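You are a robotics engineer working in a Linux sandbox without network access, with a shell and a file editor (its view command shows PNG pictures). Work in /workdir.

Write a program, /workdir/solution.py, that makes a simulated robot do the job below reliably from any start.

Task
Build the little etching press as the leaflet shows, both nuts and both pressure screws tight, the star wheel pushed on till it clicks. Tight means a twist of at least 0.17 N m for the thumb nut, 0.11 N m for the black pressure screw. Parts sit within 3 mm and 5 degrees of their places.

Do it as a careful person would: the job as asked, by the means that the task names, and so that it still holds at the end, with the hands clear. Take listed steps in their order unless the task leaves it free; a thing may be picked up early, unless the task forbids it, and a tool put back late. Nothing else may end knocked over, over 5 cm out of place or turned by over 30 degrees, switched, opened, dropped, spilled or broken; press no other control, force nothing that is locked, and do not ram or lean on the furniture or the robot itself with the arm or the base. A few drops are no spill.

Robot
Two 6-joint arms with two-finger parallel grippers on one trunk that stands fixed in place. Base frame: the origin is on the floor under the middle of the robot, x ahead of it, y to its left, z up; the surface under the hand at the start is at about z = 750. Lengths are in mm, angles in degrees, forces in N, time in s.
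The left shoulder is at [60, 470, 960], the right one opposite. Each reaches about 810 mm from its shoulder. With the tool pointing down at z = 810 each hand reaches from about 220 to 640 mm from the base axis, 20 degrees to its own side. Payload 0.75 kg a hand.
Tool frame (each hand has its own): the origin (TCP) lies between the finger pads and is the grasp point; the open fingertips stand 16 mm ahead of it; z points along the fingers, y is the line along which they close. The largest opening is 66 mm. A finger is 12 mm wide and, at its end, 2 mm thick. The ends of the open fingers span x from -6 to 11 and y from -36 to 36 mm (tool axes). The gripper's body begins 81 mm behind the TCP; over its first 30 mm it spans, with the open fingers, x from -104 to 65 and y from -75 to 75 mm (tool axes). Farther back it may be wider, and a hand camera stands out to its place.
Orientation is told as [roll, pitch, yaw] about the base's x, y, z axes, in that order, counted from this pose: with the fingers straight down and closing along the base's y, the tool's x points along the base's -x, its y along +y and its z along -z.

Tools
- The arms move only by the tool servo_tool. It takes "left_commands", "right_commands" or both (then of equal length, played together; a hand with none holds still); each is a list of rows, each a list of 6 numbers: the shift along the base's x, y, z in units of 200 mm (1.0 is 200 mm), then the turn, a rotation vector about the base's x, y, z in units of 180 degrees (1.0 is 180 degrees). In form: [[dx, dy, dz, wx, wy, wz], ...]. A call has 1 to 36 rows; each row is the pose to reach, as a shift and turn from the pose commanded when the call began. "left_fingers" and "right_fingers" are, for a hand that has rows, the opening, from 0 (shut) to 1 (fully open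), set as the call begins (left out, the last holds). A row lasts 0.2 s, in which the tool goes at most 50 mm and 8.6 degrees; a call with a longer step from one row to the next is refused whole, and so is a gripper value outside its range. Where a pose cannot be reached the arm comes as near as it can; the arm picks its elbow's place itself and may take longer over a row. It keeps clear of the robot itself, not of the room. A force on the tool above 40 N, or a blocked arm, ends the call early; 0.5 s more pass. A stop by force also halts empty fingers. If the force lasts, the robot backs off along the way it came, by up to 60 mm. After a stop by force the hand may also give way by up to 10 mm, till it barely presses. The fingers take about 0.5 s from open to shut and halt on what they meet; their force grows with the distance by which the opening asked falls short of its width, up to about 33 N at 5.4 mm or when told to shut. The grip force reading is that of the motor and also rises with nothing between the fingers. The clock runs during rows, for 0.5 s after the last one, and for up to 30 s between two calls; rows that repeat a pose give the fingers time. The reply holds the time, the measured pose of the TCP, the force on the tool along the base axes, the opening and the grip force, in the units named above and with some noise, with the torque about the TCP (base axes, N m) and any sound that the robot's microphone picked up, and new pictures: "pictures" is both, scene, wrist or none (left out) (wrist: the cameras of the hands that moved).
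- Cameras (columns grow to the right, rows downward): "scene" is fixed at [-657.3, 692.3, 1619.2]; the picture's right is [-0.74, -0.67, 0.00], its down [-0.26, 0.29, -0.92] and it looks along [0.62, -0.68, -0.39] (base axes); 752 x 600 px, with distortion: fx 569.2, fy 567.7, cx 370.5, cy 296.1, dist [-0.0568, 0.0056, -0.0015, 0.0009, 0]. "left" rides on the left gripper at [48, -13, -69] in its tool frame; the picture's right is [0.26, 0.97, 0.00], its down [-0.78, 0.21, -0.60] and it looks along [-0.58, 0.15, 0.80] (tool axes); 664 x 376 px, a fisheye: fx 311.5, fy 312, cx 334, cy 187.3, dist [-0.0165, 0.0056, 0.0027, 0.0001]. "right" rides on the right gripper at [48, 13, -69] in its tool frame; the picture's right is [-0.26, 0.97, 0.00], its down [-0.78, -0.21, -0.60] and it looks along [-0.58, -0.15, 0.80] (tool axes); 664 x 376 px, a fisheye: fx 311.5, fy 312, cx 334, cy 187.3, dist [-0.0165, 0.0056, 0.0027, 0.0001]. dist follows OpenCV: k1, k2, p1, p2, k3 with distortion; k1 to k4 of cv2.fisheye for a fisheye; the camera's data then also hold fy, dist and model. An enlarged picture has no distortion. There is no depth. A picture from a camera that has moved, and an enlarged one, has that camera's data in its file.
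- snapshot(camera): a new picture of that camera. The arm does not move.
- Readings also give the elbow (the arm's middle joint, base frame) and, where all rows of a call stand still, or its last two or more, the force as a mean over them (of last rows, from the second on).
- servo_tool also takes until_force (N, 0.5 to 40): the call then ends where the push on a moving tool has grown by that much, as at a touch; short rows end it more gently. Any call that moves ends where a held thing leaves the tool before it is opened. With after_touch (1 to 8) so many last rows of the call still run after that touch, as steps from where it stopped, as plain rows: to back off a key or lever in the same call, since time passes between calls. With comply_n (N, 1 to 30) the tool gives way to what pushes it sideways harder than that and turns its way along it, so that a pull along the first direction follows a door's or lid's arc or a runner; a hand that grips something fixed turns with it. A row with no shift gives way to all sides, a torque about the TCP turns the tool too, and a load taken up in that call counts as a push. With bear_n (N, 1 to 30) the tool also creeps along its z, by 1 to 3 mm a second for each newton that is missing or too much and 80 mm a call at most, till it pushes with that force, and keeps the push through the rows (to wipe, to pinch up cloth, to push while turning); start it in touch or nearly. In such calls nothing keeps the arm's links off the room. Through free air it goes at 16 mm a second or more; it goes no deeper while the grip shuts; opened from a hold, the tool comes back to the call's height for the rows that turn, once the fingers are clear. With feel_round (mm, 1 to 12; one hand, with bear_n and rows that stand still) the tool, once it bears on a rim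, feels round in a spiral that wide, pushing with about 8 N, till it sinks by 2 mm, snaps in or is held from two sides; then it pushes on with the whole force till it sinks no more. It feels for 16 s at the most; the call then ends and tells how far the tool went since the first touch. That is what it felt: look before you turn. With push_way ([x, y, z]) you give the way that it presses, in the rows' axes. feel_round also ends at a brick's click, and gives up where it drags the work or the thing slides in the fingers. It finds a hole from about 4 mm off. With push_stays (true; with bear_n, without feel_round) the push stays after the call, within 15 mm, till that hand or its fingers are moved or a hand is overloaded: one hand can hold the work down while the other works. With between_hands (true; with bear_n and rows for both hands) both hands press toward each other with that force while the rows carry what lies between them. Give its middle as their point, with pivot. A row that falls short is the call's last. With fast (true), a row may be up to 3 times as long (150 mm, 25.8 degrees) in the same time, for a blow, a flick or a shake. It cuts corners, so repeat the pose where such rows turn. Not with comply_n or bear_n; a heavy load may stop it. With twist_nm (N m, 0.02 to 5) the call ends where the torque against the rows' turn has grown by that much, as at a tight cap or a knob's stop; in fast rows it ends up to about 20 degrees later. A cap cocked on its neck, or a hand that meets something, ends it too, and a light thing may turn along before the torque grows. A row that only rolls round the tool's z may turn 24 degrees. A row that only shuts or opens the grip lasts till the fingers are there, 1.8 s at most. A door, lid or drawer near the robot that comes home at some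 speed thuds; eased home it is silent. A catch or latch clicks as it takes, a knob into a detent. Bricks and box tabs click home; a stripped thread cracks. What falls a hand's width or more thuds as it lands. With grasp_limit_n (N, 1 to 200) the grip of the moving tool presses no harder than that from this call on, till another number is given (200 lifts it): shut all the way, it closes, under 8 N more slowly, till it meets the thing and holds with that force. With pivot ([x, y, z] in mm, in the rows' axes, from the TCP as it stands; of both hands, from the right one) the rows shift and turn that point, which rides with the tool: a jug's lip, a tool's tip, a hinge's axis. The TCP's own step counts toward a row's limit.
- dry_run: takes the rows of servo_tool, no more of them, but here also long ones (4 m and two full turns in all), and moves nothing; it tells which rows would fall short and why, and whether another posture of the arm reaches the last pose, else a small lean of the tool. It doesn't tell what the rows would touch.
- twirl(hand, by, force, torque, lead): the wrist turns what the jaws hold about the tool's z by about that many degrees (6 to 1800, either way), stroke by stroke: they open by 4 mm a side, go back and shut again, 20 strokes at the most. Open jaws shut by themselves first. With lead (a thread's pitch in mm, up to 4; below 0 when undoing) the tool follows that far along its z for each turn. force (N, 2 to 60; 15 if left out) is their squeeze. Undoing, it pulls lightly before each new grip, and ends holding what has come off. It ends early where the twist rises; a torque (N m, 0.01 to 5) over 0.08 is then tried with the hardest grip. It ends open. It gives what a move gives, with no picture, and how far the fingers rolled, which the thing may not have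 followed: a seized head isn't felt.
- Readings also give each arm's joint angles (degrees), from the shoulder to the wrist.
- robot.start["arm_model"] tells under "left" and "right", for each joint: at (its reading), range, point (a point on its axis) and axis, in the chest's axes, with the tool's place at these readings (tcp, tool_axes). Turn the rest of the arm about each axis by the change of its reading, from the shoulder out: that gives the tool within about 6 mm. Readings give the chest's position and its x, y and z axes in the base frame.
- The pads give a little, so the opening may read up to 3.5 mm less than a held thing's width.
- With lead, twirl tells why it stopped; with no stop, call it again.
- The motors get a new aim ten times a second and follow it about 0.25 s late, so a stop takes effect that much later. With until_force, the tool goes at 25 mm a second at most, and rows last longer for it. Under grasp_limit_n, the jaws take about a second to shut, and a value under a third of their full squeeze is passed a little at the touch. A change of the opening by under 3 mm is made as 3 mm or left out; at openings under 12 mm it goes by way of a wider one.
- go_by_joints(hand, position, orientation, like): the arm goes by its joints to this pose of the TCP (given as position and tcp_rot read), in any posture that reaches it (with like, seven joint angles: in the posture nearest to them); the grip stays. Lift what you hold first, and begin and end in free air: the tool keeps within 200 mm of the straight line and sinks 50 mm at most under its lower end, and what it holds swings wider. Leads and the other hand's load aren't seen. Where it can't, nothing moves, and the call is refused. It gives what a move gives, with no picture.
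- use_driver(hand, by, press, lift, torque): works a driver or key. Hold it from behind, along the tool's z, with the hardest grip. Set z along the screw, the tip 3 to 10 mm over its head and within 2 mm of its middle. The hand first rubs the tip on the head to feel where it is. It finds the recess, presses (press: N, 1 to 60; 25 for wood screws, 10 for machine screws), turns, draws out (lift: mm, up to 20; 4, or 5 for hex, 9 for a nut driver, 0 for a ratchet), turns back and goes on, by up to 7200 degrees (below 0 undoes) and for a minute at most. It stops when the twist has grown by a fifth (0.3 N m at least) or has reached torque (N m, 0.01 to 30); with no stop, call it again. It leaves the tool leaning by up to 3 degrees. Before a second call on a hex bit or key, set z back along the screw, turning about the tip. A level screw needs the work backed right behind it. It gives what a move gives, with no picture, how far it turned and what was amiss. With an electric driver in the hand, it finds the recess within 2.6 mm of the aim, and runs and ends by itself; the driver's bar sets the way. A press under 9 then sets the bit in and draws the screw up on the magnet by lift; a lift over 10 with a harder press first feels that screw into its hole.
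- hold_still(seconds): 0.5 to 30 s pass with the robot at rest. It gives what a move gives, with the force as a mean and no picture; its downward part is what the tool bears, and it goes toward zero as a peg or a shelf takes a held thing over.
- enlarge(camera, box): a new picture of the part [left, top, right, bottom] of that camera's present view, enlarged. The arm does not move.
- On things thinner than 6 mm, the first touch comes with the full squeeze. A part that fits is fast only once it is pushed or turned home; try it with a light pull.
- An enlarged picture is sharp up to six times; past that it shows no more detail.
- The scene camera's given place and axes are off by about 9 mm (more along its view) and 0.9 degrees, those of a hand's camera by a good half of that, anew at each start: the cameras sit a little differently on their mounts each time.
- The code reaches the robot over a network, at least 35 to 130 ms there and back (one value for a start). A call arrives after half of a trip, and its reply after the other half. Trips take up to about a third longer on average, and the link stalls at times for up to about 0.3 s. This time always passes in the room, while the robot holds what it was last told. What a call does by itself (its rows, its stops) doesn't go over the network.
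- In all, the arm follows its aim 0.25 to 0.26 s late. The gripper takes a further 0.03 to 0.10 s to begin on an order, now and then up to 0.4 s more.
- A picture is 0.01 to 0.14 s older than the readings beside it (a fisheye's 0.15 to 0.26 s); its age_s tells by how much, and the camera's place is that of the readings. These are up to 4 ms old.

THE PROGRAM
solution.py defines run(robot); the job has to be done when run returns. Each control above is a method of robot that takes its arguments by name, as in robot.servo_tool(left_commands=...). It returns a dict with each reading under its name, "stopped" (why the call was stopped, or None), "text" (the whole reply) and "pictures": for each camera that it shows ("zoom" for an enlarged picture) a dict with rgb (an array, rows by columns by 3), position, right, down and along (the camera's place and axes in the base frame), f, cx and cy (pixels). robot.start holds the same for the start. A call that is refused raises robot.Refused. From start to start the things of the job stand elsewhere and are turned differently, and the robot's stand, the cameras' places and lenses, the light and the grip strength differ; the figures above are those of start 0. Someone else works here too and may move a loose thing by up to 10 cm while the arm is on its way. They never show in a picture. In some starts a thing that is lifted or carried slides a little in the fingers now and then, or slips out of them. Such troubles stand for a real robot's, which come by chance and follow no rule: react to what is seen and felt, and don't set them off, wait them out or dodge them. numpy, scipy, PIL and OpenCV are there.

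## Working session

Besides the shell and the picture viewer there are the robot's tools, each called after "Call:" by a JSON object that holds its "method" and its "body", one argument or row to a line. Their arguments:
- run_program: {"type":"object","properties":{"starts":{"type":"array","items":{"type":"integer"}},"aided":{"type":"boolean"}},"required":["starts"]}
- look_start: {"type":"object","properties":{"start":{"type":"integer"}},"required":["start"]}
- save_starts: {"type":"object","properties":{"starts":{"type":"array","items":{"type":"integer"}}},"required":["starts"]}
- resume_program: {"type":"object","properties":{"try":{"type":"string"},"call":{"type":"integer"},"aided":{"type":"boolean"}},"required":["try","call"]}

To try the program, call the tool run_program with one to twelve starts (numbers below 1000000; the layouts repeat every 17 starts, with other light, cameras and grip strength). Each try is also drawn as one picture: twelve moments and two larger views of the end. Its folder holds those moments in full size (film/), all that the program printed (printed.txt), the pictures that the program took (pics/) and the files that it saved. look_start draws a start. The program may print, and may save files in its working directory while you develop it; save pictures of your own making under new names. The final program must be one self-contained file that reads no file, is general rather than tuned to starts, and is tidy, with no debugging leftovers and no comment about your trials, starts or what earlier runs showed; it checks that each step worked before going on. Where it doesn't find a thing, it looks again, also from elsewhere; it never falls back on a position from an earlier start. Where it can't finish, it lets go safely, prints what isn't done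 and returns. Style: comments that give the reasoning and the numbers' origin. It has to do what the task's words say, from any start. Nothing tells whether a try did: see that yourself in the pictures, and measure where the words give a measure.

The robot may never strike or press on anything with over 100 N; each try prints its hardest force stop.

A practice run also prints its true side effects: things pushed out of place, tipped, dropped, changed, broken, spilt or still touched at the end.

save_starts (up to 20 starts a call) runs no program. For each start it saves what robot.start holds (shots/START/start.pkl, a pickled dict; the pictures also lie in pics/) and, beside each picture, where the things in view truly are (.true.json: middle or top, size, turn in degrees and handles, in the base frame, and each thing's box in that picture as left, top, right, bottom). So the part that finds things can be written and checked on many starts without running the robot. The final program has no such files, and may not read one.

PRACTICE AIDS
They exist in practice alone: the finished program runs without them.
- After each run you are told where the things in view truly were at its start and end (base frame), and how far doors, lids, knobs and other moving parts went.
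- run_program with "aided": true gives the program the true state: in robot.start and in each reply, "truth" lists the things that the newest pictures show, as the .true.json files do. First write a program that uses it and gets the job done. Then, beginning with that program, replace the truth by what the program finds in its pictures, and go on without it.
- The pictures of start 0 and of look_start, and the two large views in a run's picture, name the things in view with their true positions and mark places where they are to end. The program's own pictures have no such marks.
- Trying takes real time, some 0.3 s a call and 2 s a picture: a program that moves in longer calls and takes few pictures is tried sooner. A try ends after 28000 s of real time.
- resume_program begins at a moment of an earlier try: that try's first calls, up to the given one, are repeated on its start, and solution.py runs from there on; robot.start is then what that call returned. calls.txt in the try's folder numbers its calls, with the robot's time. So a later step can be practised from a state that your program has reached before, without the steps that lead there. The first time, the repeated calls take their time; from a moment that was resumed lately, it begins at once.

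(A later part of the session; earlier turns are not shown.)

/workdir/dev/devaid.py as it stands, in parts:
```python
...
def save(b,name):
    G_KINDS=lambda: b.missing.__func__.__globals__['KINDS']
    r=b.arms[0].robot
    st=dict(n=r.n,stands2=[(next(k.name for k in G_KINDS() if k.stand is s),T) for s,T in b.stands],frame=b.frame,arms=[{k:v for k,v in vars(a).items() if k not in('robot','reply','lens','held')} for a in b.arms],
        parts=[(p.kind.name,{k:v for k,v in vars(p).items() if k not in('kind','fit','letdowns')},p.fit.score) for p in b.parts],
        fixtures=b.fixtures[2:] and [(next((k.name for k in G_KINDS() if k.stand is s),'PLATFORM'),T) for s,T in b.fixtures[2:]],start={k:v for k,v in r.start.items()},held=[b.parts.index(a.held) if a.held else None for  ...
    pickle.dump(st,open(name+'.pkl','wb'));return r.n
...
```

Call:
{"method": "run_program", "body": {
  "starts": [288,291,292,295,296,297,299,300,301,303,305,306]
}}

```text
start 288: the program ran to its end; ended at 3207 s after 1925 calls; force stops 0; side effects: none; picture: runs/071_start288/film.png
truly, at the start (base frame, mm): short bearing block middle [346.0, 129.0, 766.0], turned 123.0 degrees; tall bearing block middle [428.0, -400.0, 773.0], turned -147.0 degrees; guide roller middle [480.0, 290.0, 775.0], turned -90.0 degrees; short bearing block middle [361.0, 351.0, 766.0], turned -115.0 degrees; tall bearing block middle [347.0, -415.0, 772.0], turned 87.0 degrees; guide roller middle [480.0, 355.0, 775.0], turned -90.0 degrees; lower roller middle [485.0, 200.0, 782.0], turned -90.0 degrees; long-shafted roller middle [484.0, -200.0, 782.0], turned -90.0 degrees; little press bed middle [610.0, 280.0, 773.0], turned -90.0 degrees; felt pad middle [385.0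, 0.0, 772.0], turned -90.0 degrees; crosshead middle [500.0, -295.0, 773.0], turned -90.0 degrees; thumb nut middle [374.0, -272.0, 767.0], turned -117.0 degrees; thumb nut middle [613.0, -430.0, 759.0], turned 102.0 degrees; black pressure screw middle [345.0, -316.0, 774.0], turned 83.0 degrees; black pressure screw middle [576.0, -362.0, 774.0], turned 32.0 degrees; little star wheel middle [666.0, -335.0, 778.0], turned 89.0 degrees
truly, at the end (base frame, mm): tall bearing block middle [598.0, 2.0, 852.0], turned 90.0 degrees; guide roller middle [558.0, 74.0, 799.0], turned -90.0 degrees; short bearing block middle [520.0, 2.0, 782.0], turned -90.0 degrees; tall bearing block middle [520.0, 1.0, 852.0], turned -90.0 degrees; guide roller middle [560.0, -70.0, 799.0], turned -90.0 degrees; lower roller middle [558.0, 2.0, 792.0], turned -90.0 degrees; long-shafted roller middle [550.0, 2.0, 835.0], turned -90.0 degrees; little press bed middle [559.0, 1.0, 811.0], turned -90.0 degrees; felt pad middle [561.0, 2.0, 818.0], turned -90.0 degrees; crosshead middle [558.0, 1.0, 873.0], turned -90.0 degrees; thumb nut middle [520.0, 23.0, 884.0], turned -55.0 degrees; thumb nut middle [598.0, -19.0, 884.0], turned 175.0 degrees; black pressure screw middle [597.0, 1.0, 891.0], turned -174.0 degrees; black pressure screw middle [519.0, 1.0, 891.0], turned 169.0 degrees; little star wheel middle [492.0, 2.0, 835.0], turned -90.0 degrees; blue t-shirt middle [542.0, 791.0, 760.0], its own corners (two of the hem, then the upper outer ends) [[342.0, 941.0, 752.0], [365.0, 630.0, 752.0], [655.0, 579.0, 754.0], [639.0, 964.0, 751.0]], the middle of its top edge [650.0, 791.0, 752.0], 56% lying open
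The press is built.

start 291: the program ran to its end; ended at 2632 s after 1416 calls; force stops 0; side effects: none; picture: runs/071_start291/film.png
truly, at the start (base frame, mm): short bearing block middle [323.0, 189.0, 766.0], turned -3.0 degrees; tall bearing block middle [245.0, -200.0, 773.0], turned 62.0 degrees; guide roller middle [380.0, 390.0, 775.0], turned -90.0 degrees; short bearing block middle [294.0, 376.0, 766.0], turned 104.0 degrees; tall bearing block middle [265.0, 14.0, 773.0], turned 177.0 degrees; guide roller middle [380.0, 455.0, 775.0], turned -90.0 degrees; lower roller middle [385.0, 300.0, 782.0], turned -90.0 degrees; long-shafted roller middle [385.0, -100.0, 782.0], turned -90.0 degrees; little press bed middle [510.0, 380.0, 773.0], turned -90.0 degrees; felt pad middle [285.0, 100.0, 772.0], turned -90.0 degrees; crosshead middle [400.0, -195.0, 773.0], turned -90.0 degrees; thumb nut middle [250.0, -266.0, 767.0], turned -4.0 degrees; thumb nut middle [294.0, -56.0, 767.0], turned 1.0 degrees; black pressure screw middle [334.0, -253.0, 774.0], turned 146.0 degrees; black pressure screw middle [503.0, -316.0, 774.0], turned -135.0 degrees; little star wheel middle [583.0, -173.0, 771.0], turned 0.0 degrees
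truly, at the end (base frame, mm): tall bearing block middle [418.0, 98.0, 852.0], turned -90.0 degrees; guide roller middle [459.0, 26.0, 799.0], turned 90.0 degrees; short bearing block middle [496.0, 98.0, 782.0], turned -90.0 degrees; tall bearing block middle [496.0, 98.0, 852.0], turned -90.0 degrees; guide roller middle [459.0, 170.0, 799.0], turned -90.0 degrees; lower roller middle [458.0, 98.0, 792.0], turned 90.0 degrees; long-shafted roller middle [448.0, 98.0, 835.0], turned -90.0 degrees; little press bed middle [458.0, 97.0, 811.0], turned 89.0 degrees; felt pad middle [459.0, 97.0, 818.0], turned 90.0 degrees; crosshead middle [458.0, 98.0, 873.0], turned -90.0 degrees; thumb nut middle [419.0, 120.0, 884.0], turned -46.0 degrees; thumb nut middle [497.0, 77.0, 884.0], turned -15.0 degrees; black pressure screw middle [497.0, 98.0, 891.0], turned -174.0 degrees; black pressure screw middle [419.0, 98.0, 891.0], turned 165.0 degrees; little star wheel middle [390.0, 98.0, 835.0], turned -90.0 degrees
The press is built.

start 292: the program ran to its end; ended at 2332 s after 1256 calls; force stops 0; side effects: none; picture: runs/071_start292/film.png
truly, at the start (base frame, mm): short bearing block middle [386.0, 51.0, 766.0], turned -38.0 degrees; tall bearing block middle [402.0, -533.0, 763.0], turned -4.0 degrees; guide roller middle [380.0, 190.0, 775.0], turned -90.0 degrees; short bearing block middle [303.0, 241.0, 766.0], turned 135.0 degrees; tall bearing block middle [262.0, -461.0, 773.0], turned -70.0 degrees; guide roller middle [380.0, 255.0, 775.0], turned -90.0 degrees; lower roller middle [385.0, 100.0, 782.0], turned -90.0 degrees; long-shafted roller middle [384.0, -300.0, 782.0], turned -90.0 degrees; little press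 bed middle [510.0, 180.0, 773.0], turned -90.0 degrees; felt pad middle [285.0, -100.0, 772.0], turned -90.0 degrees; crosshead middle [400.0, -395.0, 773.0], turned -90.0 degrees; thumb nut middle [242.0, -226.0, 767.0], turned 60.0 degrees; thumb nut middle [291.0, -191.0, 767.0], turned -103.0 degrees; black pressure screw middle [413.0, -487.0, 775.0], turned 117.0 degrees; black pressure screw middle [536.0, -251.0, 775.0], turned -16.0 degrees; little star wheel middle [583.0, -412.0, 771.0], turned 7.0 degrees
truly, at the end (base frame, mm): tall bearing block middle [495.0, -100.0, 852.0], turned -90.0 degrees; guide roller middle [454.0, -172.0, 799.0], turned 90.0 degrees; tall bearing block middle [417.0, -100.0, 852.0], turned -90.0 degrees; guide roller middle [457.0, -28.0, 799.0], turned -90.0 degrees; lower roller middle [454.0, -100.0, 792.0], turned 90.0 degrees; long-shafted roller middle [447.0, -100.0, 835.0], turned -90.0 degrees; little press bed middle [456.0, -100.0, 811.0], turned -89.0 degrees; felt pad middle [456.0, -100.0, 818.0], turned 89.0 degrees; crosshead middle [455.0, -101.0, 873.0], turned 90.0 degrees; thumb nut middle [416.0, -79.0, 884.0], turned 30.0 degrees; thumb nut middle [494.0, -121.0, 884.0], turned -46.0 degrees; black pressure screw middle [494.0, -101.0, 891.0], turned 147.0 degrees; black pressure screw middle [416.0, -100.0, 891.0], turned -85.0 degrees; little star wheel middle [388.0, -99.0, 835.0], turned 90.0 degrees; blue t-shirt middle [442.0, 691.0, 760.0], its own corners (two of the hem, then the upper outer ends) [[242.0, 842.0, 752.0], [265.0, 530.0, 752.0], [555.0, 479.0, 754.0], [539.0, 864.0, 751.0]], the middle of its top edge [550.0, 691.0, 752.0], 56% lying open
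The press is built.

start 295: the program ran to its end; ended at 2431 s after 1275 calls; force stops 0; side effects: none; picture: runs/071_start295/film.png
truly, at the start (base frame, mm): short bearing block middle [392.0, 25.0, 766.0], turned 6.0 degrees; tall bearing block middle [298.0, -453.0, 773.0], turned 166.0 degrees; guide roller middle [380.0, 190.0, 775.0], turned -90.0 degrees; short bearing block middle [258.0, 254.0, 766.0], turned -108.0 degrees; tall bearing block middle [244.0, -510.0, 773.0], turned -144.0 degrees; guide roller middle [380.0, 255.0, 775.0], turned -90.0 degrees; lower roller middle [385.0, 100.0, 782.0], turned -90.0 degrees; long-shafted roller middle [384.0, -300.0, 782.0], turned -90.0 degrees; little press bed middle [510.0, 180.0, 773.0], turned -90.0 degrees; felt pad middle [285.0, -100.0, 772.0], turned -90.0 degrees; crosshead middle [400.0, -395.0, 773.0], turned -90.0 degrees; thumb nut middle [309.0, -367.0, 767.0], turned -70.0 degrees; thumb nut middle [360.0, -174.0, 767.0], turned 144.0 degrees; black pressure screw middle [381.0, -225.0, 774.0], turned -99.0 degrees; black pressure screw middle [532.0, -493.0, 774.0], turned -54.0 degrees; little star wheel middle [515.0, -271.0, 778.0], turned 87.0 degrees
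truly, at the end (base frame, mm): short bearing block middle [497.0, -100.0, 782.0], turned 90.0 degrees; tall bearing block middle [418.0, -99.0, 852.0], turned 89.0 degrees; guide roller middle [457.0, -172.0, 799.0], turned -91.0 degrees; short bearing block middle [419.0, -99.0, 782.0], turned -90.0 degrees; guide roller middle [459.0, -28.0, 799.0], turned 90.0 degrees; lower roller middle [458.0, -99.0, 792.0], turned 90.0 degrees; long-shafted roller middle [448.0, -100.0, 835.0], turned -91.0 degrees; little press bed middle [457.0, -100.0, 811.0], turned -90.0 degrees; felt pad middle [458.0, -100.0, 818.0], turned 89.0 degrees; crosshead middle [457.0, -99.0, 873.0], turned -91.0 degrees; thumb nut middle [418.0, -78.0, 884.0], turned 111.0 degrees; thumb nut middle [496.0, -121.0, 884.0], turned -157.0 degrees; black pressure screw middle [418.0, -99.0, 891.0], turned 164.0 degrees; black pressure screw middle [496.0, -100.0, 891.0], turned -119.0 degrees; little star wheel middle [390.0, -99.0, 835.0], turned -91.0 degrees; blue t-shirt middle [442.0, 691.0, 760.0], its own corners (two of the hem, then the upper outer ends) [[242.0, 842.0, 752.0], [265.0, 530.0, 752.0], [555.0, 479.0, 754.0], [539.0, 864.0, 751.0]], the middle of its top edge [550.0, 691.0, 752.0], 56% lying open
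The press is built.

start 296: the program ran to its end; ended at 2911 s after 1659 calls; force stops 0; side effects: none; picture: runs/071_start296/film.png
truly, at the start (base frame, mm): short bearing block middle [351.0, 79.0, 766.0], turned 121.0 degrees; tall bearing block middle [328.0, -115.0, 773.0], turned 153.0 degrees; guide roller middle [380.0, 290.0, 775.0], turned -90.0 degrees; short bearing block middle [452.0, 241.0, 766.0], turned -20.0 degrees; tall bearing block middle [413.0, -409.0, 773.0], turned -33.0 degrees; guide roller middle [380.0, 355.0, 775.0], turned -90.0 degrees; lower roller middle [385.0, 200.0, 782.0], turned -90.0 degrees; long-shafted roller middle [384.0, -200.0, 782.0], turned -90.0 degrees; little press bed middle [510.0, 280.0, 773.0], turned -90.0 degrees; felt pad middle [285.0, 0.0, 772.0], turned -90.0 degrees; crosshead middle [400.0, -295.0, 773.0], turned -90.0 degrees; thumb nut middle [522.0, -430.0, 759.0], turned 13.0 degrees; thumb nut middle [326.0, -365.0, 767.0], turned 139.0 degrees; black pressure screw middle [229.0, -479.0, 764.0], turned 84.0 degrees; black pressure screw middle [486.0, -349.0, 774.0], turned -50.0 degrees; little star wheel middle [512.0, -245.0, 778.0], turned -90.0 degrees
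truly, at the end (base frame, mm): guide roller middle [458.0, 73.0, 799.0], turned -90.0 degrees; tall bearing block middle [419.0, 1.0, 852.0], turned 90.0 degrees; guide roller middle [460.0, -71.0, 799.0], turned 90.0 degrees; little press bed middle [458.0, 1.0, 811.0], turned 89.0 degrees; felt pad middle [459.0, 0.0, 818.0], turned -91.0 degrees; crosshead middle [458.0, 1.0, 873.0], turned 90.0 degrees; thumb nut middle [497.0, -20.0, 884.0], turned 156.0 degrees; thumb nut middle [419.0, 22.0, 884.0], turned -62.0 degrees; black pressure screw middle [419.0, 1.0, 891.0], turned -1.0 degrees; black pressure screw middle [497.0, 1.0, 891.0], turned -178.0 degrees; little star wheel middle [390.0, 2.0, 835.0], turned -92.0 degrees; blue t-shirt middle [442.0, 791.0, 760.0], its own corners (two of the hem, then the upper outer ends) [[242.0, 942.0, 752.0], [265.0, 630.0, 752.0], [555.0, 579.0, 754.0], [539.0, 964.0, 751.0]], the middle of its top edge [550.0, 791.0, 752.0], 56% lying open
The press is built.

start 297: the program ran to its end; ended at 2491 s after 1348 calls; force stops 0; side effects: none; picture: runs/071_start297/film.png
truly, at the start (base frame, mm): short bearing block middle [405.0, 246.0, 766.0], turned 46.0 degrees; tall bearing block middle [257.0, -260.0, 773.0], turned -129.0 degrees; guide roller middle [380.0, 390.0, 775.0], turned -90.0 degrees; short bearing block middle [284.0, 451.0, 766.0], turned 25.0 degrees; tall bearing block middle [412.0, -258.0, 773.0], turned -35.0 degrees; guide roller middle [380.0, 455.0, 775.0], turned -90.0 degrees; lower roller middle [385.0, 300.0, 782.0], turned -90.0 degrees; long-shafted roller middle [384.0, -100.0, 782.0], turned -90.0 degrees; little press bed middle [510.0,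 380.0, 773.0], turned -90.0 degrees; felt pad middle [285.0, 100.0, 772.0], turned -90.0 degrees; crosshead middle [400.0, -195.0, 773.0], turned -90.0 degrees; thumb nut middle [330.0, 3.0, 767.0], turned 143.0 degrees; thumb nut middle [246.0, -75.0, 767.0], turned -72.0 degrees; black pressure screw middle [286.0, -185.0, 774.0], turned -176.0 degrees; little star wheel middle [512.0, -145.0, 778.0], turned -90.0 degrees; little press frame middle [455.0, 100.0, 825.0], turned -90.0 degrees
truly, at the end (base frame, mm): guide roller middle [459.0, 25.0, 799.0], turned 90.0 degrees; guide roller middle [457.0, 170.0, 799.0], turned -90.0 degrees; little press bed middle [458.0, 96.0, 811.0], turned 90.0 degrees; felt pad middle [459.0, 98.0, 818.0], turned 91.0 degrees; crosshead middle [457.0, 97.0, 873.0], turned 90.0 degrees; thumb nut middle [497.0, 77.0, 884.0], turned -61.0 degrees; thumb nut middle [419.0, 119.0, 884.0], turned -92.0 degrees; black pressure screw middle [496.0, 97.0, 891.0], turned -112.0 degrees; black pressure screw middle [418.0, 97.0, 891.0], turned -175.0 degrees; little star wheel middle [390.0, 97.0, 835.0], turned -89.0 degrees
The press is built.

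start 299: the program ran to its end; ended at 2552 s after 1360 calls; force stops 0; side effects: none; picture: runs/071_start299/film.png
truly, at the start (base frame, mm): short bearing block middle [349.0, 241.0, 766.0], turned 136.0 degrees; tall bearing block middle [289.0, -69.0, 773.0], turned -107.0 degrees; guide roller middle [430.0, 440.0, 775.0], turned -90.0 degrees; short bearing block middle [343.0, 445.0, 766.0], turned -84.0 degrees; tall bearing block middle [483.0, -288.0, 759.0], turned -42.0 degrees; guide roller middle [430.0, 505.0, 775.0], turned -90.0 degrees; lower roller middle [435.0, 350.0, 782.0], turned -90.0 degrees; long-shafted roller middle [434.0, -50.0, 782.0], turned -90.0 degrees; little press bed middle [560.0, 430.0, 773.0], turned -90.0 degrees; felt pad middle [335.0, 150.0, 772.0], turned -90.0 degrees; crosshead middle [450.0, -145.0, 773.0], turned -90.0 degrees; thumb nut middle [394.0, -244.0, 767.0], turned -174.0 degrees; thumb nut middle [345.0, -171.0, 767.0], turned -115.0 degrees; black pressure screw middle [349.0, 37.0, 774.0], turned 141.0 degrees; black pressure screw middle [533.0, -80.0, 774.0], turned -103.0 degrees; little star wheel middle [600.0, -241.0, 778.0], turned 175.0 degrees
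truly, at the end (base frame, mm): short bearing block middle [470.0, 148.0, 782.0], turned -90.0 degrees; tall bearing block middle [548.0, 148.0, 852.0], turned -90.0 degrees; guide roller middle [509.0, 75.0, 799.0], turned 90.0 degrees; tall bearing block middle [470.0, 148.0, 852.0], turned 90.0 degrees; lower roller middle [509.0, 147.0, 792.0], turned -90.0 degrees; long-shafted roller middle [500.0, 148.0, 835.0], turned -90.0 degrees; little press bed middle [509.0, 146.0, 811.0], turned 89.0 degrees; felt pad middle [509.0, 147.0, 818.0], turned 89.0 degrees; crosshead middle [510.0, 147.0, 873.0], turned 90.0 degrees; thumb nut middle [470.0, 169.0, 884.0], turned 123.0 degrees; thumb nut middle [548.0, 127.0, 884.0], turned -84.0 degrees; black pressure screw middle [549.0, 147.0, 891.0], turned -173.0 degrees; black pressure screw middle [471.0, 147.0, 891.0], turned 164.0 degrees; little star wheel middle [442.0, 148.0, 835.0], turned 90.0 degrees
The press is built.

start 300: the program ran to its end; ended at 2671 s after 1534 calls; force stops 0; side effects: none; picture: runs/071_start300/film.png
truly, at the start (base frame, mm): short bearing block middle [338.0, 270.0, 766.0], turned -14.0 degrees; tall bearing block middle [313.0, 11.0, 773.0], turned 149.0 degrees; guide roller middle [380.0, 440.0, 775.0], turned -90.0 degrees; short bearing block middle [274.0, 496.0, 766.0], turned 4.0 degrees; tall bearing block middle [254.0, -38.0, 773.0], turned 74.0 degrees; guide roller middle [380.0, 505.0, 775.0], turned -90.0 degrees; lower roller middle [385.0, 350.0, 782.0], turned -90.0 degrees; long-shafted roller middle [384.0, -50.0, 782.0], turned -90.0 degrees; little press bed middle [510.0, 430.0, 773.0], turned -90.0 degrees; felt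 pad middle [285.0, 150.0, 772.0], turned -90.0 degrees; crosshead middle [400.0, -145.0, 773.0], turned -90.0 degrees; thumb nut middle [312.0, -289.0, 757.0], turned 78.0 degrees; thumb nut middle [398.0, -283.0, 757.0], turned 173.0 degrees; black pressure screw middle [439.0, -292.0, 764.0], turned -88.0 degrees; black pressure screw middle [485.0, -207.0, 775.0], turned 79.0 degrees; little star wheel middle [512.0, -95.0, 778.0], turned -90.0 degrees
truly, at the end (base frame, mm): tall bearing block middle [496.0, 150.0, 852.0], turned 90.0 degrees; guide roller middle [456.0, 78.0, 799.0], turned 90.0 degrees; short bearing block middle [418.0, 150.0, 782.0], turned 90.0 degrees; tall bearing block middle [418.0, 150.0, 852.0], turned -90.0 degrees; guide roller middle [457.0, 221.0, 799.0], turned -90.0 degrees; lower roller middle [458.0, 150.0, 792.0], turned -90.0 degrees; long-shafted roller middle [448.0, 150.0, 835.0], turned -90.0 degrees; little press bed middle [456.0, 150.0, 811.0], turned -90.0 degrees; felt pad middle [457.0, 149.0, 818.0], turned 90.0 degrees; crosshead middle [457.0, 149.0, 873.0], turned -90.0 degrees; thumb nut middle [495.0, 128.0, 884.0], turned -169.0 degrees; thumb nut middle [417.0, 170.0, 884.0], turned 113.0 degrees; black pressure screw middle [418.0, 149.0, 891.0], turned 149.0 degrees; black pressure screw middle [496.0, 149.0, 891.0], turned 125.0 degrees; little star wheel middle [389.0, 150.0, 835.0], turned 90.0 degrees
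The press is built.

start 301: the program ran to its end; ended at 2663 s after 1398 calls; force stops 0; side effects: none; picture: runs/071_start301/film.png
truly, at the start (base frame, mm): short bearing block middle [259.0, 266.0, 766.0], turned -32.0 degrees; tall bearing block middle [383.0, -142.0, 773.0], turned -178.0 degrees; guide roller middle [380.0, 390.0, 775.0], turned -90.0 degrees; short bearing block middle [428.0, 503.0, 766.0], turned -149.0 degrees; tall bearing block middle [295.0, -17.0, 773.0], turned -90.0 degrees; guide roller middle [380.0, 455.0, 775.0], turned -90.0 degrees; lower roller middle [385.0, 300.0, 782.0], turned -90.0 degrees; long-shafted roller middle [384.0, -100.0, 782.0], turned -90.0 degrees; little press bed middle [510.0, 380.0, 773.0], turned -90.0 degrees; felt pad middle [285.0, 100.0, 772.0], turned -90.0 degrees; crosshead middle [400.0, -195.0, 773.0], turned -90.0 degrees; thumb nut middle [328.0, -267.0, 767.0], turned 27.0 degrees; thumb nut middle [266.0, -276.0, 767.0], turned -47.0 degrees; black pressure screw middle [273.0, -169.0, 774.0], turned 42.0 degrees; black pressure screw middle [484.0, -282.0, 774.0], turned 42.0 degrees; little star wheel middle [512.0, -145.0, 778.0], turned -90.0 degrees
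truly, at the end (base frame, mm): tall bearing block middle [419.0, 99.0, 852.0], turned -90.0 degrees; guide roller middle [458.0, 171.0, 799.0], turned -90.0 degrees; short bearing block middle [496.0, 99.0, 782.0], turned 90.0 degrees; guide roller middle [458.0, 27.0, 799.0], turned 90.0 degrees; lower roller middle [457.0, 99.0, 792.0], turned -90.0 degrees; little press bed middle [457.0, 99.0, 811.0], turned 89.0 degrees; felt pad middle [458.0, 99.0, 818.0], turned 89.0 degrees; crosshead middle [458.0, 98.0, 873.0], turned -90.0 degrees; thumb nut middle [418.0, 120.0, 884.0], turned -44.0 degrees; thumb nut middle [496.0, 78.0, 884.0], turned 125.0 degrees; black pressure screw middle [497.0, 98.0, 891.0], turned -114.0 degrees; black pressure screw middle [419.0, 98.0, 891.0], turned -121.0 degrees; little star wheel middle [390.0, 100.0, 835.0], turned -90.0 degrees; blue t-shirt middle [442.0, 891.0, 760.0], its own corners (two of the hem, then the upper outer ends) [[242.0, 1042.0, 752.0], [265.0, 730.0, 752.0], [555.0, 679.0, 754.0], [540.0, 1064.0, 751.0]], the middle of its top edge [550.0, 891.0, 752.0], 56% lying open
The press is built.

start 303: the program ran to its end; ended at 2523 s after 1376 calls; force stops 0; side effects: none; picture: runs/071_start303/film.png
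truly, at the start (base frame, mm): short bearing block middle [401.0, 184.0, 766.0], turned -138.0 degrees; tall bearing block middle [342.0, -93.0, 773.0], turned -32.0 degrees; guide roller middle [380.0, 340.0, 775.0], turned -90.0 degrees; short bearing block middle [242.0, 389.0, 766.0], turned 124.0 degrees; tall bearing block middle [505.0, -380.0, 763.0], turned -178.0 degrees; guide roller middle [380.0, 405.0, 775.0], turned -90.0 degrees; lower roller middle [385.0, 250.0, 782.0], turned -90.0 degrees; long-shafted roller middle [384.0, -150.0, 782.0], turned -90.0 degrees; little press bed middle [510.0, 330.0, 773.0], turned -90.0 degrees; felt pad middle [285.0, 50.0, 772.0], turned -90.0 degrees; crosshead middle [400.0, -245.0, 773.0], turned -90.0 degrees; thumb nut middle [321.0, -360.0, 767.0], turned 102.0 degrees; thumb nut middle [316.0, -270.0, 767.0], turned -114.0 degrees; black pressure screw middle [401.0, -494.0, 764.0], turned -89.0 degrees; black pressure screw middle [548.0, -322.0, 774.0], turned -115.0 degrees; little star wheel middle [580.0, -234.0, 776.0], turned -92.0 degrees
truly, at the end (base frame, mm): short bearing block middle [418.0, 50.0, 782.0], turned 90.0 degrees; tall bearing block middle [496.0, 50.0, 852.0], turned -90.0 degrees; guide roller middle [457.0, -22.0, 799.0], turned -90.0 degrees; tall bearing block middle [418.0, 50.0, 852.0], turned 90.0 degrees; guide roller middle [457.0, 122.0, 799.0], turned -90.0 degrees; lower roller middle [456.0, 50.0, 792.0], turned 90.0 degrees; long-shafted roller middle [448.0, 50.0, 835.0], turned -90.0 degrees; little press bed middle [457.0, 49.0, 811.0], turned 91.0 degrees; felt pad middle [457.0, 50.0, 818.0], turned 90.0 degrees; crosshead middle [456.0, 50.0, 873.0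], turned -90.0 degrees; thumb nut middle [496.0, 29.0, 884.0], turned -15.0 degrees; thumb nut middle [418.0, 71.0, 884.0], turned 41.0 degrees; black pressure screw middle [495.0, 50.0, 891.0], turned -16.0 degrees; black pressure screw middle [417.0, 51.0, 891.0], turned -162.0 degrees; little star wheel middle [390.0, 50.0, 835.0], turned -90.0 degrees; blue t-shirt middle [442.0, 841.0, 760.0], its own corners (two of the hem, then the upper outer ends) [[242.0, 992.0, 752.0], [265.0, 680.0, 752.0], [555.0, 629.0, 754.0], [539.0, 1014.0, 751.0]], the middle of its top edge [550.0, 841.0, 752.0], 56% lying open
The press is built.

start 305: the program ran to its end; ended at 2925 s after 1831 calls; force stops 0; side effects: none; picture: runs/071_start305/film.png
truly, at the start (base frame, mm): short bearing block middle [346.0, 129.0, 766.0], turned 123.0 degrees; tall bearing block middle [428.0, -400.0, 773.0], turned -147.0 degrees; guide roller middle [480.0, 290.0, 775.0], turned -90.0 degrees; short bearing block middle [361.0, 351.0, 766.0], turned -114.0 degrees; tall bearing block middle [347.0, -415.0, 772.0], turned 87.0 degrees; guide roller middle [480.0, 355.0, 775.0], turned -90.0 degrees; lower roller middle [485.0, 200.0, 782.0], turned -90.0 degrees; long-shafted roller middle [485.0, -200.0, 782.0], turned -90.0 degrees; little press bed middle [610.0, 280.0, 773.0], turned -90.0 degrees; felt pad middle [385.0, 0.0, 772.0], turned -90.0 degrees; crosshead middle [500.0, -295.0, 773.0], turned -90.0 degrees; thumb nut middle [374.0, -272.0, 767.0], turned -117.0 degrees; thumb nut middle [613.0, -430.0, 759.0], turned 102.0 degrees; black pressure screw middle [345.0, -316.0, 774.0], turned 83.0 degrees; black pressure screw middle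 [576.0, -362.0, 774.0], turned 32.0 degrees; little star wheel middle [666.0, -335.0, 778.0], turned 89.0 degrees
truly, at the end (base frame, mm): short bearing block middle [598.0, 1.0, 782.0], turned 91.0 degrees; tall bearing block middle [598.0, 2.0, 852.0], turned 90.0 degrees; guide roller middle [560.0, -71.0, 799.0], turned -90.0 degrees; short bearing block middle [520.0, 1.0, 782.0], turned 90.0 degrees; tall bearing block middle [520.0, 1.0, 852.0], turned -90.0 degrees; guide roller middle [560.0, 73.0, 799.0], turned -90.0 degrees; lower roller middle [560.0, 1.0, 792.0], turned -90.0 degrees; long-shafted roller middle [548.0, 1.0, 835.0], turned -89.0 degrees; little press bed middle [559.0, 0.0, 811.0], turned -89.0 degrees; felt pad middle [560.0, 1.0, 818.0], turned -90.0 degrees; crosshead middle [558.0, 0.0, 873.0], turned -90.0 degrees; thumb nut middle [520.0, 22.0, 884.0], turned 94.0 degrees; thumb nut middle [598.0, -20.0, 884.0], turned 178.0 degrees; black pressure screw middle [597.0, 1.0, 891.0], turned -179.0 degrees; black pressure screw middle [519.0, 0.0, 891.0], turned 166.0 degrees; little star wheel middle [489.0, 0.0, 835.0], turned -89.0 degrees
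The press is built.

start 306: the program ran to its end; ended at 2912 s after 1633 calls; force stops 0; side effects: none; picture: runs/071_start306/film.png
truly, at the start (base frame, mm): short bearing block middle [449.0, 49.0, 766.0], turned -59.0 degrees; tall bearing block middle [352.0, 3.0, 773.0], turned 55.0 degrees; guide roller middle [480.0, 190.0, 775.0], turned -90.0 degrees; short bearing block middle [378.0, 246.0, 766.0], turned 168.0 degrees; tall bearing block middle [437.0, -532.0, 763.0], turned 170.0 degrees; guide roller middle [480.0, 255.0, 775.0], turned -90.0 degrees; lower roller middle [485.0, 100.0, 782.0], turned -90.0 degrees; long-shafted roller middle [484.0, -300.0, 782.0], turned -90.0 degrees; little press bed middle [610.0, 180.0, 773.0], turned -90.0 degrees; felt pad middle [385.0, -100.0, 772.0], turned -90.0 degrees; crosshead middle [500.0, -395.0, 773.0], turned -90.0 degrees; thumb nut middle [363.0, -420.0, 767.0], turned 47.0 degrees; thumb nut middle [365.0, -319.0, 767.0], turned 104.0 degrees; black pressure screw middle [417.0, -415.0, 774.0], turned 58.0 degrees; black pressure screw middle [594.0, -508.0, 774.0], turned 44.0 degrees; little star wheel middle [612.0, -345.0, 778.0], turned -90.0 degrees
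truly, at the end (base frame, mm): short bearing block middle [516.0, -99.0, 782.0], turned 91.0 degrees; tall bearing block middle [516.0, -100.0, 852.0], turned 91.0 degrees; guide roller middle [552.0, -27.0, 799.0], turned -89.0 degrees; tall bearing block middle [594.0, -99.0, 852.0], turned 91.0 degrees; guide roller middle [554.0, -171.0, 799.0], turned 91.0 degrees; lower roller middle [555.0, -99.0, 792.0], turned -89.0 degrees; long-shafted roller middle [543.0, -99.0, 835.0], turned -89.0 degrees; little press bed middle [553.0, -99.0, 811.0], turned -89.0 degrees; felt pad middle [553.0, -99.0, 818.0], turned 91.0 degrees; crosshead middle [554.0, -100.0, 873.0], turned 91.0 degrees; thumb nut middle [594.0, -120.0, 884.0], turned 45.0 degrees; thumb nut middle [515.0, -79.0, 884.0], turned -152.0 degrees; black pressure screw middle [593.0, -100.0, 891.0], turned 172.0 degrees; black pressure screw middle [515.0, -101.0, 891.0], turned 137.0 degrees; little star wheel middle [485.0, -100.0, 835.0], turned 91.0 degrees; blue t-shirt middle [542.0, 691.0, 760.0], its own corners (two of the hem, then the upper outer ends) [[342.0, 841.0, 752.0], [365.0, 530.0, 752.0], [655.0, 479.0, 754.0], [639.0, 864.0, 751.0]], the middle of its top edge [650.0, 691.0, 752.0], 56% lying open
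The press is built.
```

```bash
cd /workdir; python - <<'E'
from PIL import Image
import glob,json
W=440
rows=[]
for s in (296,297,301):
    fs=sorted(glob.glob(f'runs/071_start{s}/pics/*.png'),key=lambda f:int(f.split('/')[-1].split('_')[0]))
    print(s,len(fs),[f.split('/')[-1] for f in fs[-14:]])
    rows.append([fs[i] for i in (-22,-12,-6,-2)])
m=Image.new('RGB',(4*W,3*W))
for r,fs in enumerate(rows):
    for c,f in enumerate(fs):
        im=Image.open(f).convert('RGB');im.thumbnail((W,W));m.paste(im,(c*W,r*W))
m.save('/tmp/end3.png')
E
```

```text
296 472 ['1701_left.png', '1702_left.png', '1703_left.png', '1704_left.png', '1707_left.png', '1708_zoom.png', '1712_left.png', '1714_left.png', '1725_left.png', '1726_left.png', '1727_left.png', '1728_left.png', '1731_left.png', '1732_zoom.png']
297 410 ['1391_left.png', '1392_left.png', '1393_left.png', '1394_left.png', '1397_left.png', '1398_zoom.png', '1402_left.png', '1405_left.png', '1411_left.png', '1412_left.png', '1413_left.png', '1414_left.png', '1417_left.png', '1418_zoom.png']
301 413 ['1433_left.png', '1455_left.png', '1456_left.png', '1457_left.png', '1458_left.png', '1459_zoom.png', '1462_left.png', '1463_zoom.png', '1464_left.png', '1465_left.png', '1468_left.png', '1469_zoom.png', '1470_left.png', '1471_zoom.png']
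```

View /tmp/end3.png

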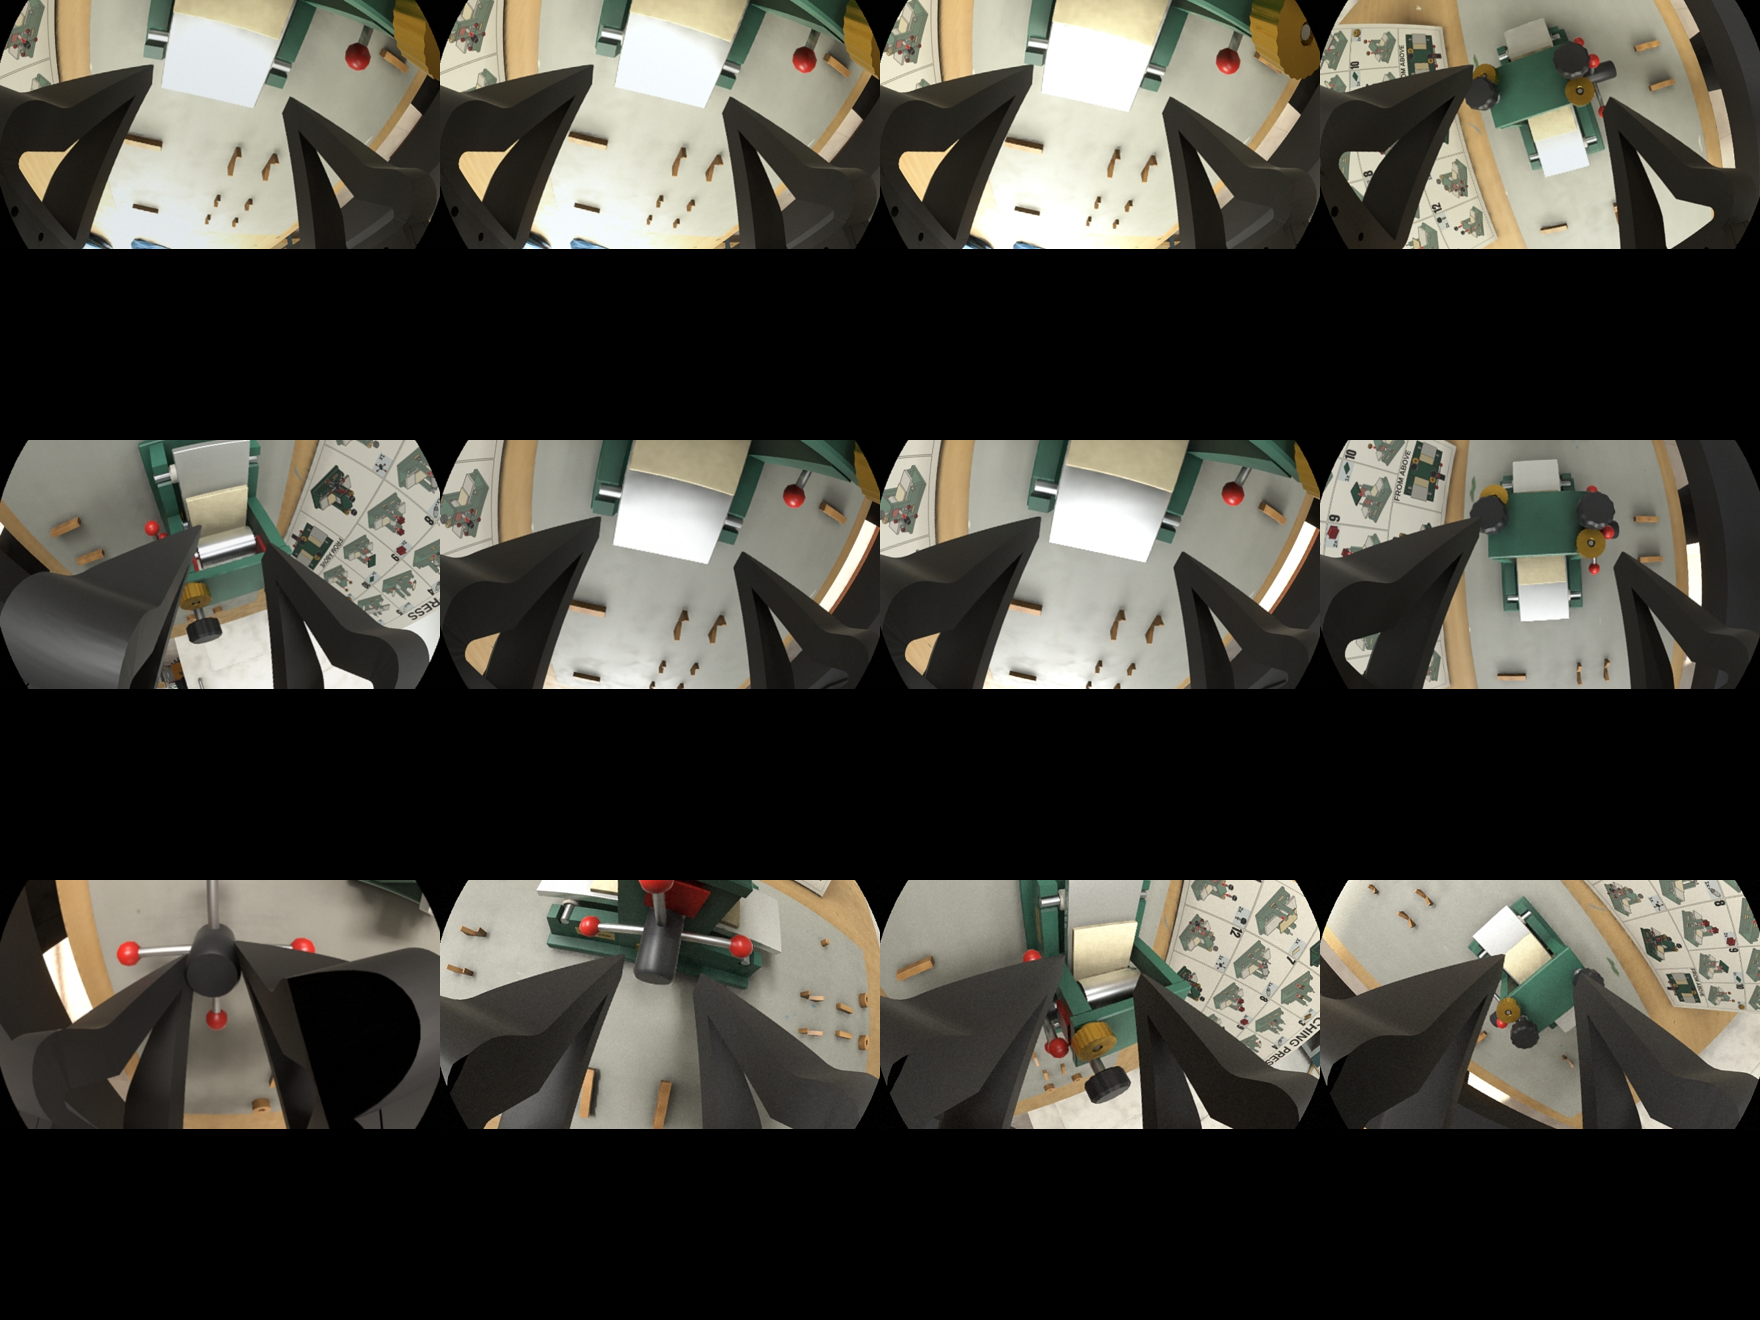

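```bash
cd /workdir; cmp solution.py runs/071_start306/solution.py && echo same; grep -n -E "^(import|from) " solution.py; grep -n "print(" solution.py; grep -n -i -E "\b(trial|trials|earlier run|practice|debug|todo|layout|start [0-9]+|runs? showed)\b" solution.py; cat runs/071_start*/printed.txt | sort | uniq -c
```

```text
same
15:from contextlib import suppress
17:import numpy as np
18:import cv2
19:from scipy.ndimage import gaussian_filter1d
20:from scipy.spatial import ConvexHull
21:from scipy.spatial.transform import Rotation
2568:            print(f'The {arm.name} hand keeps the {arm.held.kind.name}, as it finds no safe place for it.')
2580:        print('The press is built.')
2582:        print(f'Stopped, as {trouble}. Not done:', ', '.join(step[0] for step in steps))
1107:    trial = arm.rows(arm.aims(np.array([*path[::-1][::len(path) // 33 + 1][::-1], *then]))[0])
1108:    text = arm.ask('dry_run', **{arm.name + '_commands': trial})['text']
     12 The press is built.
```

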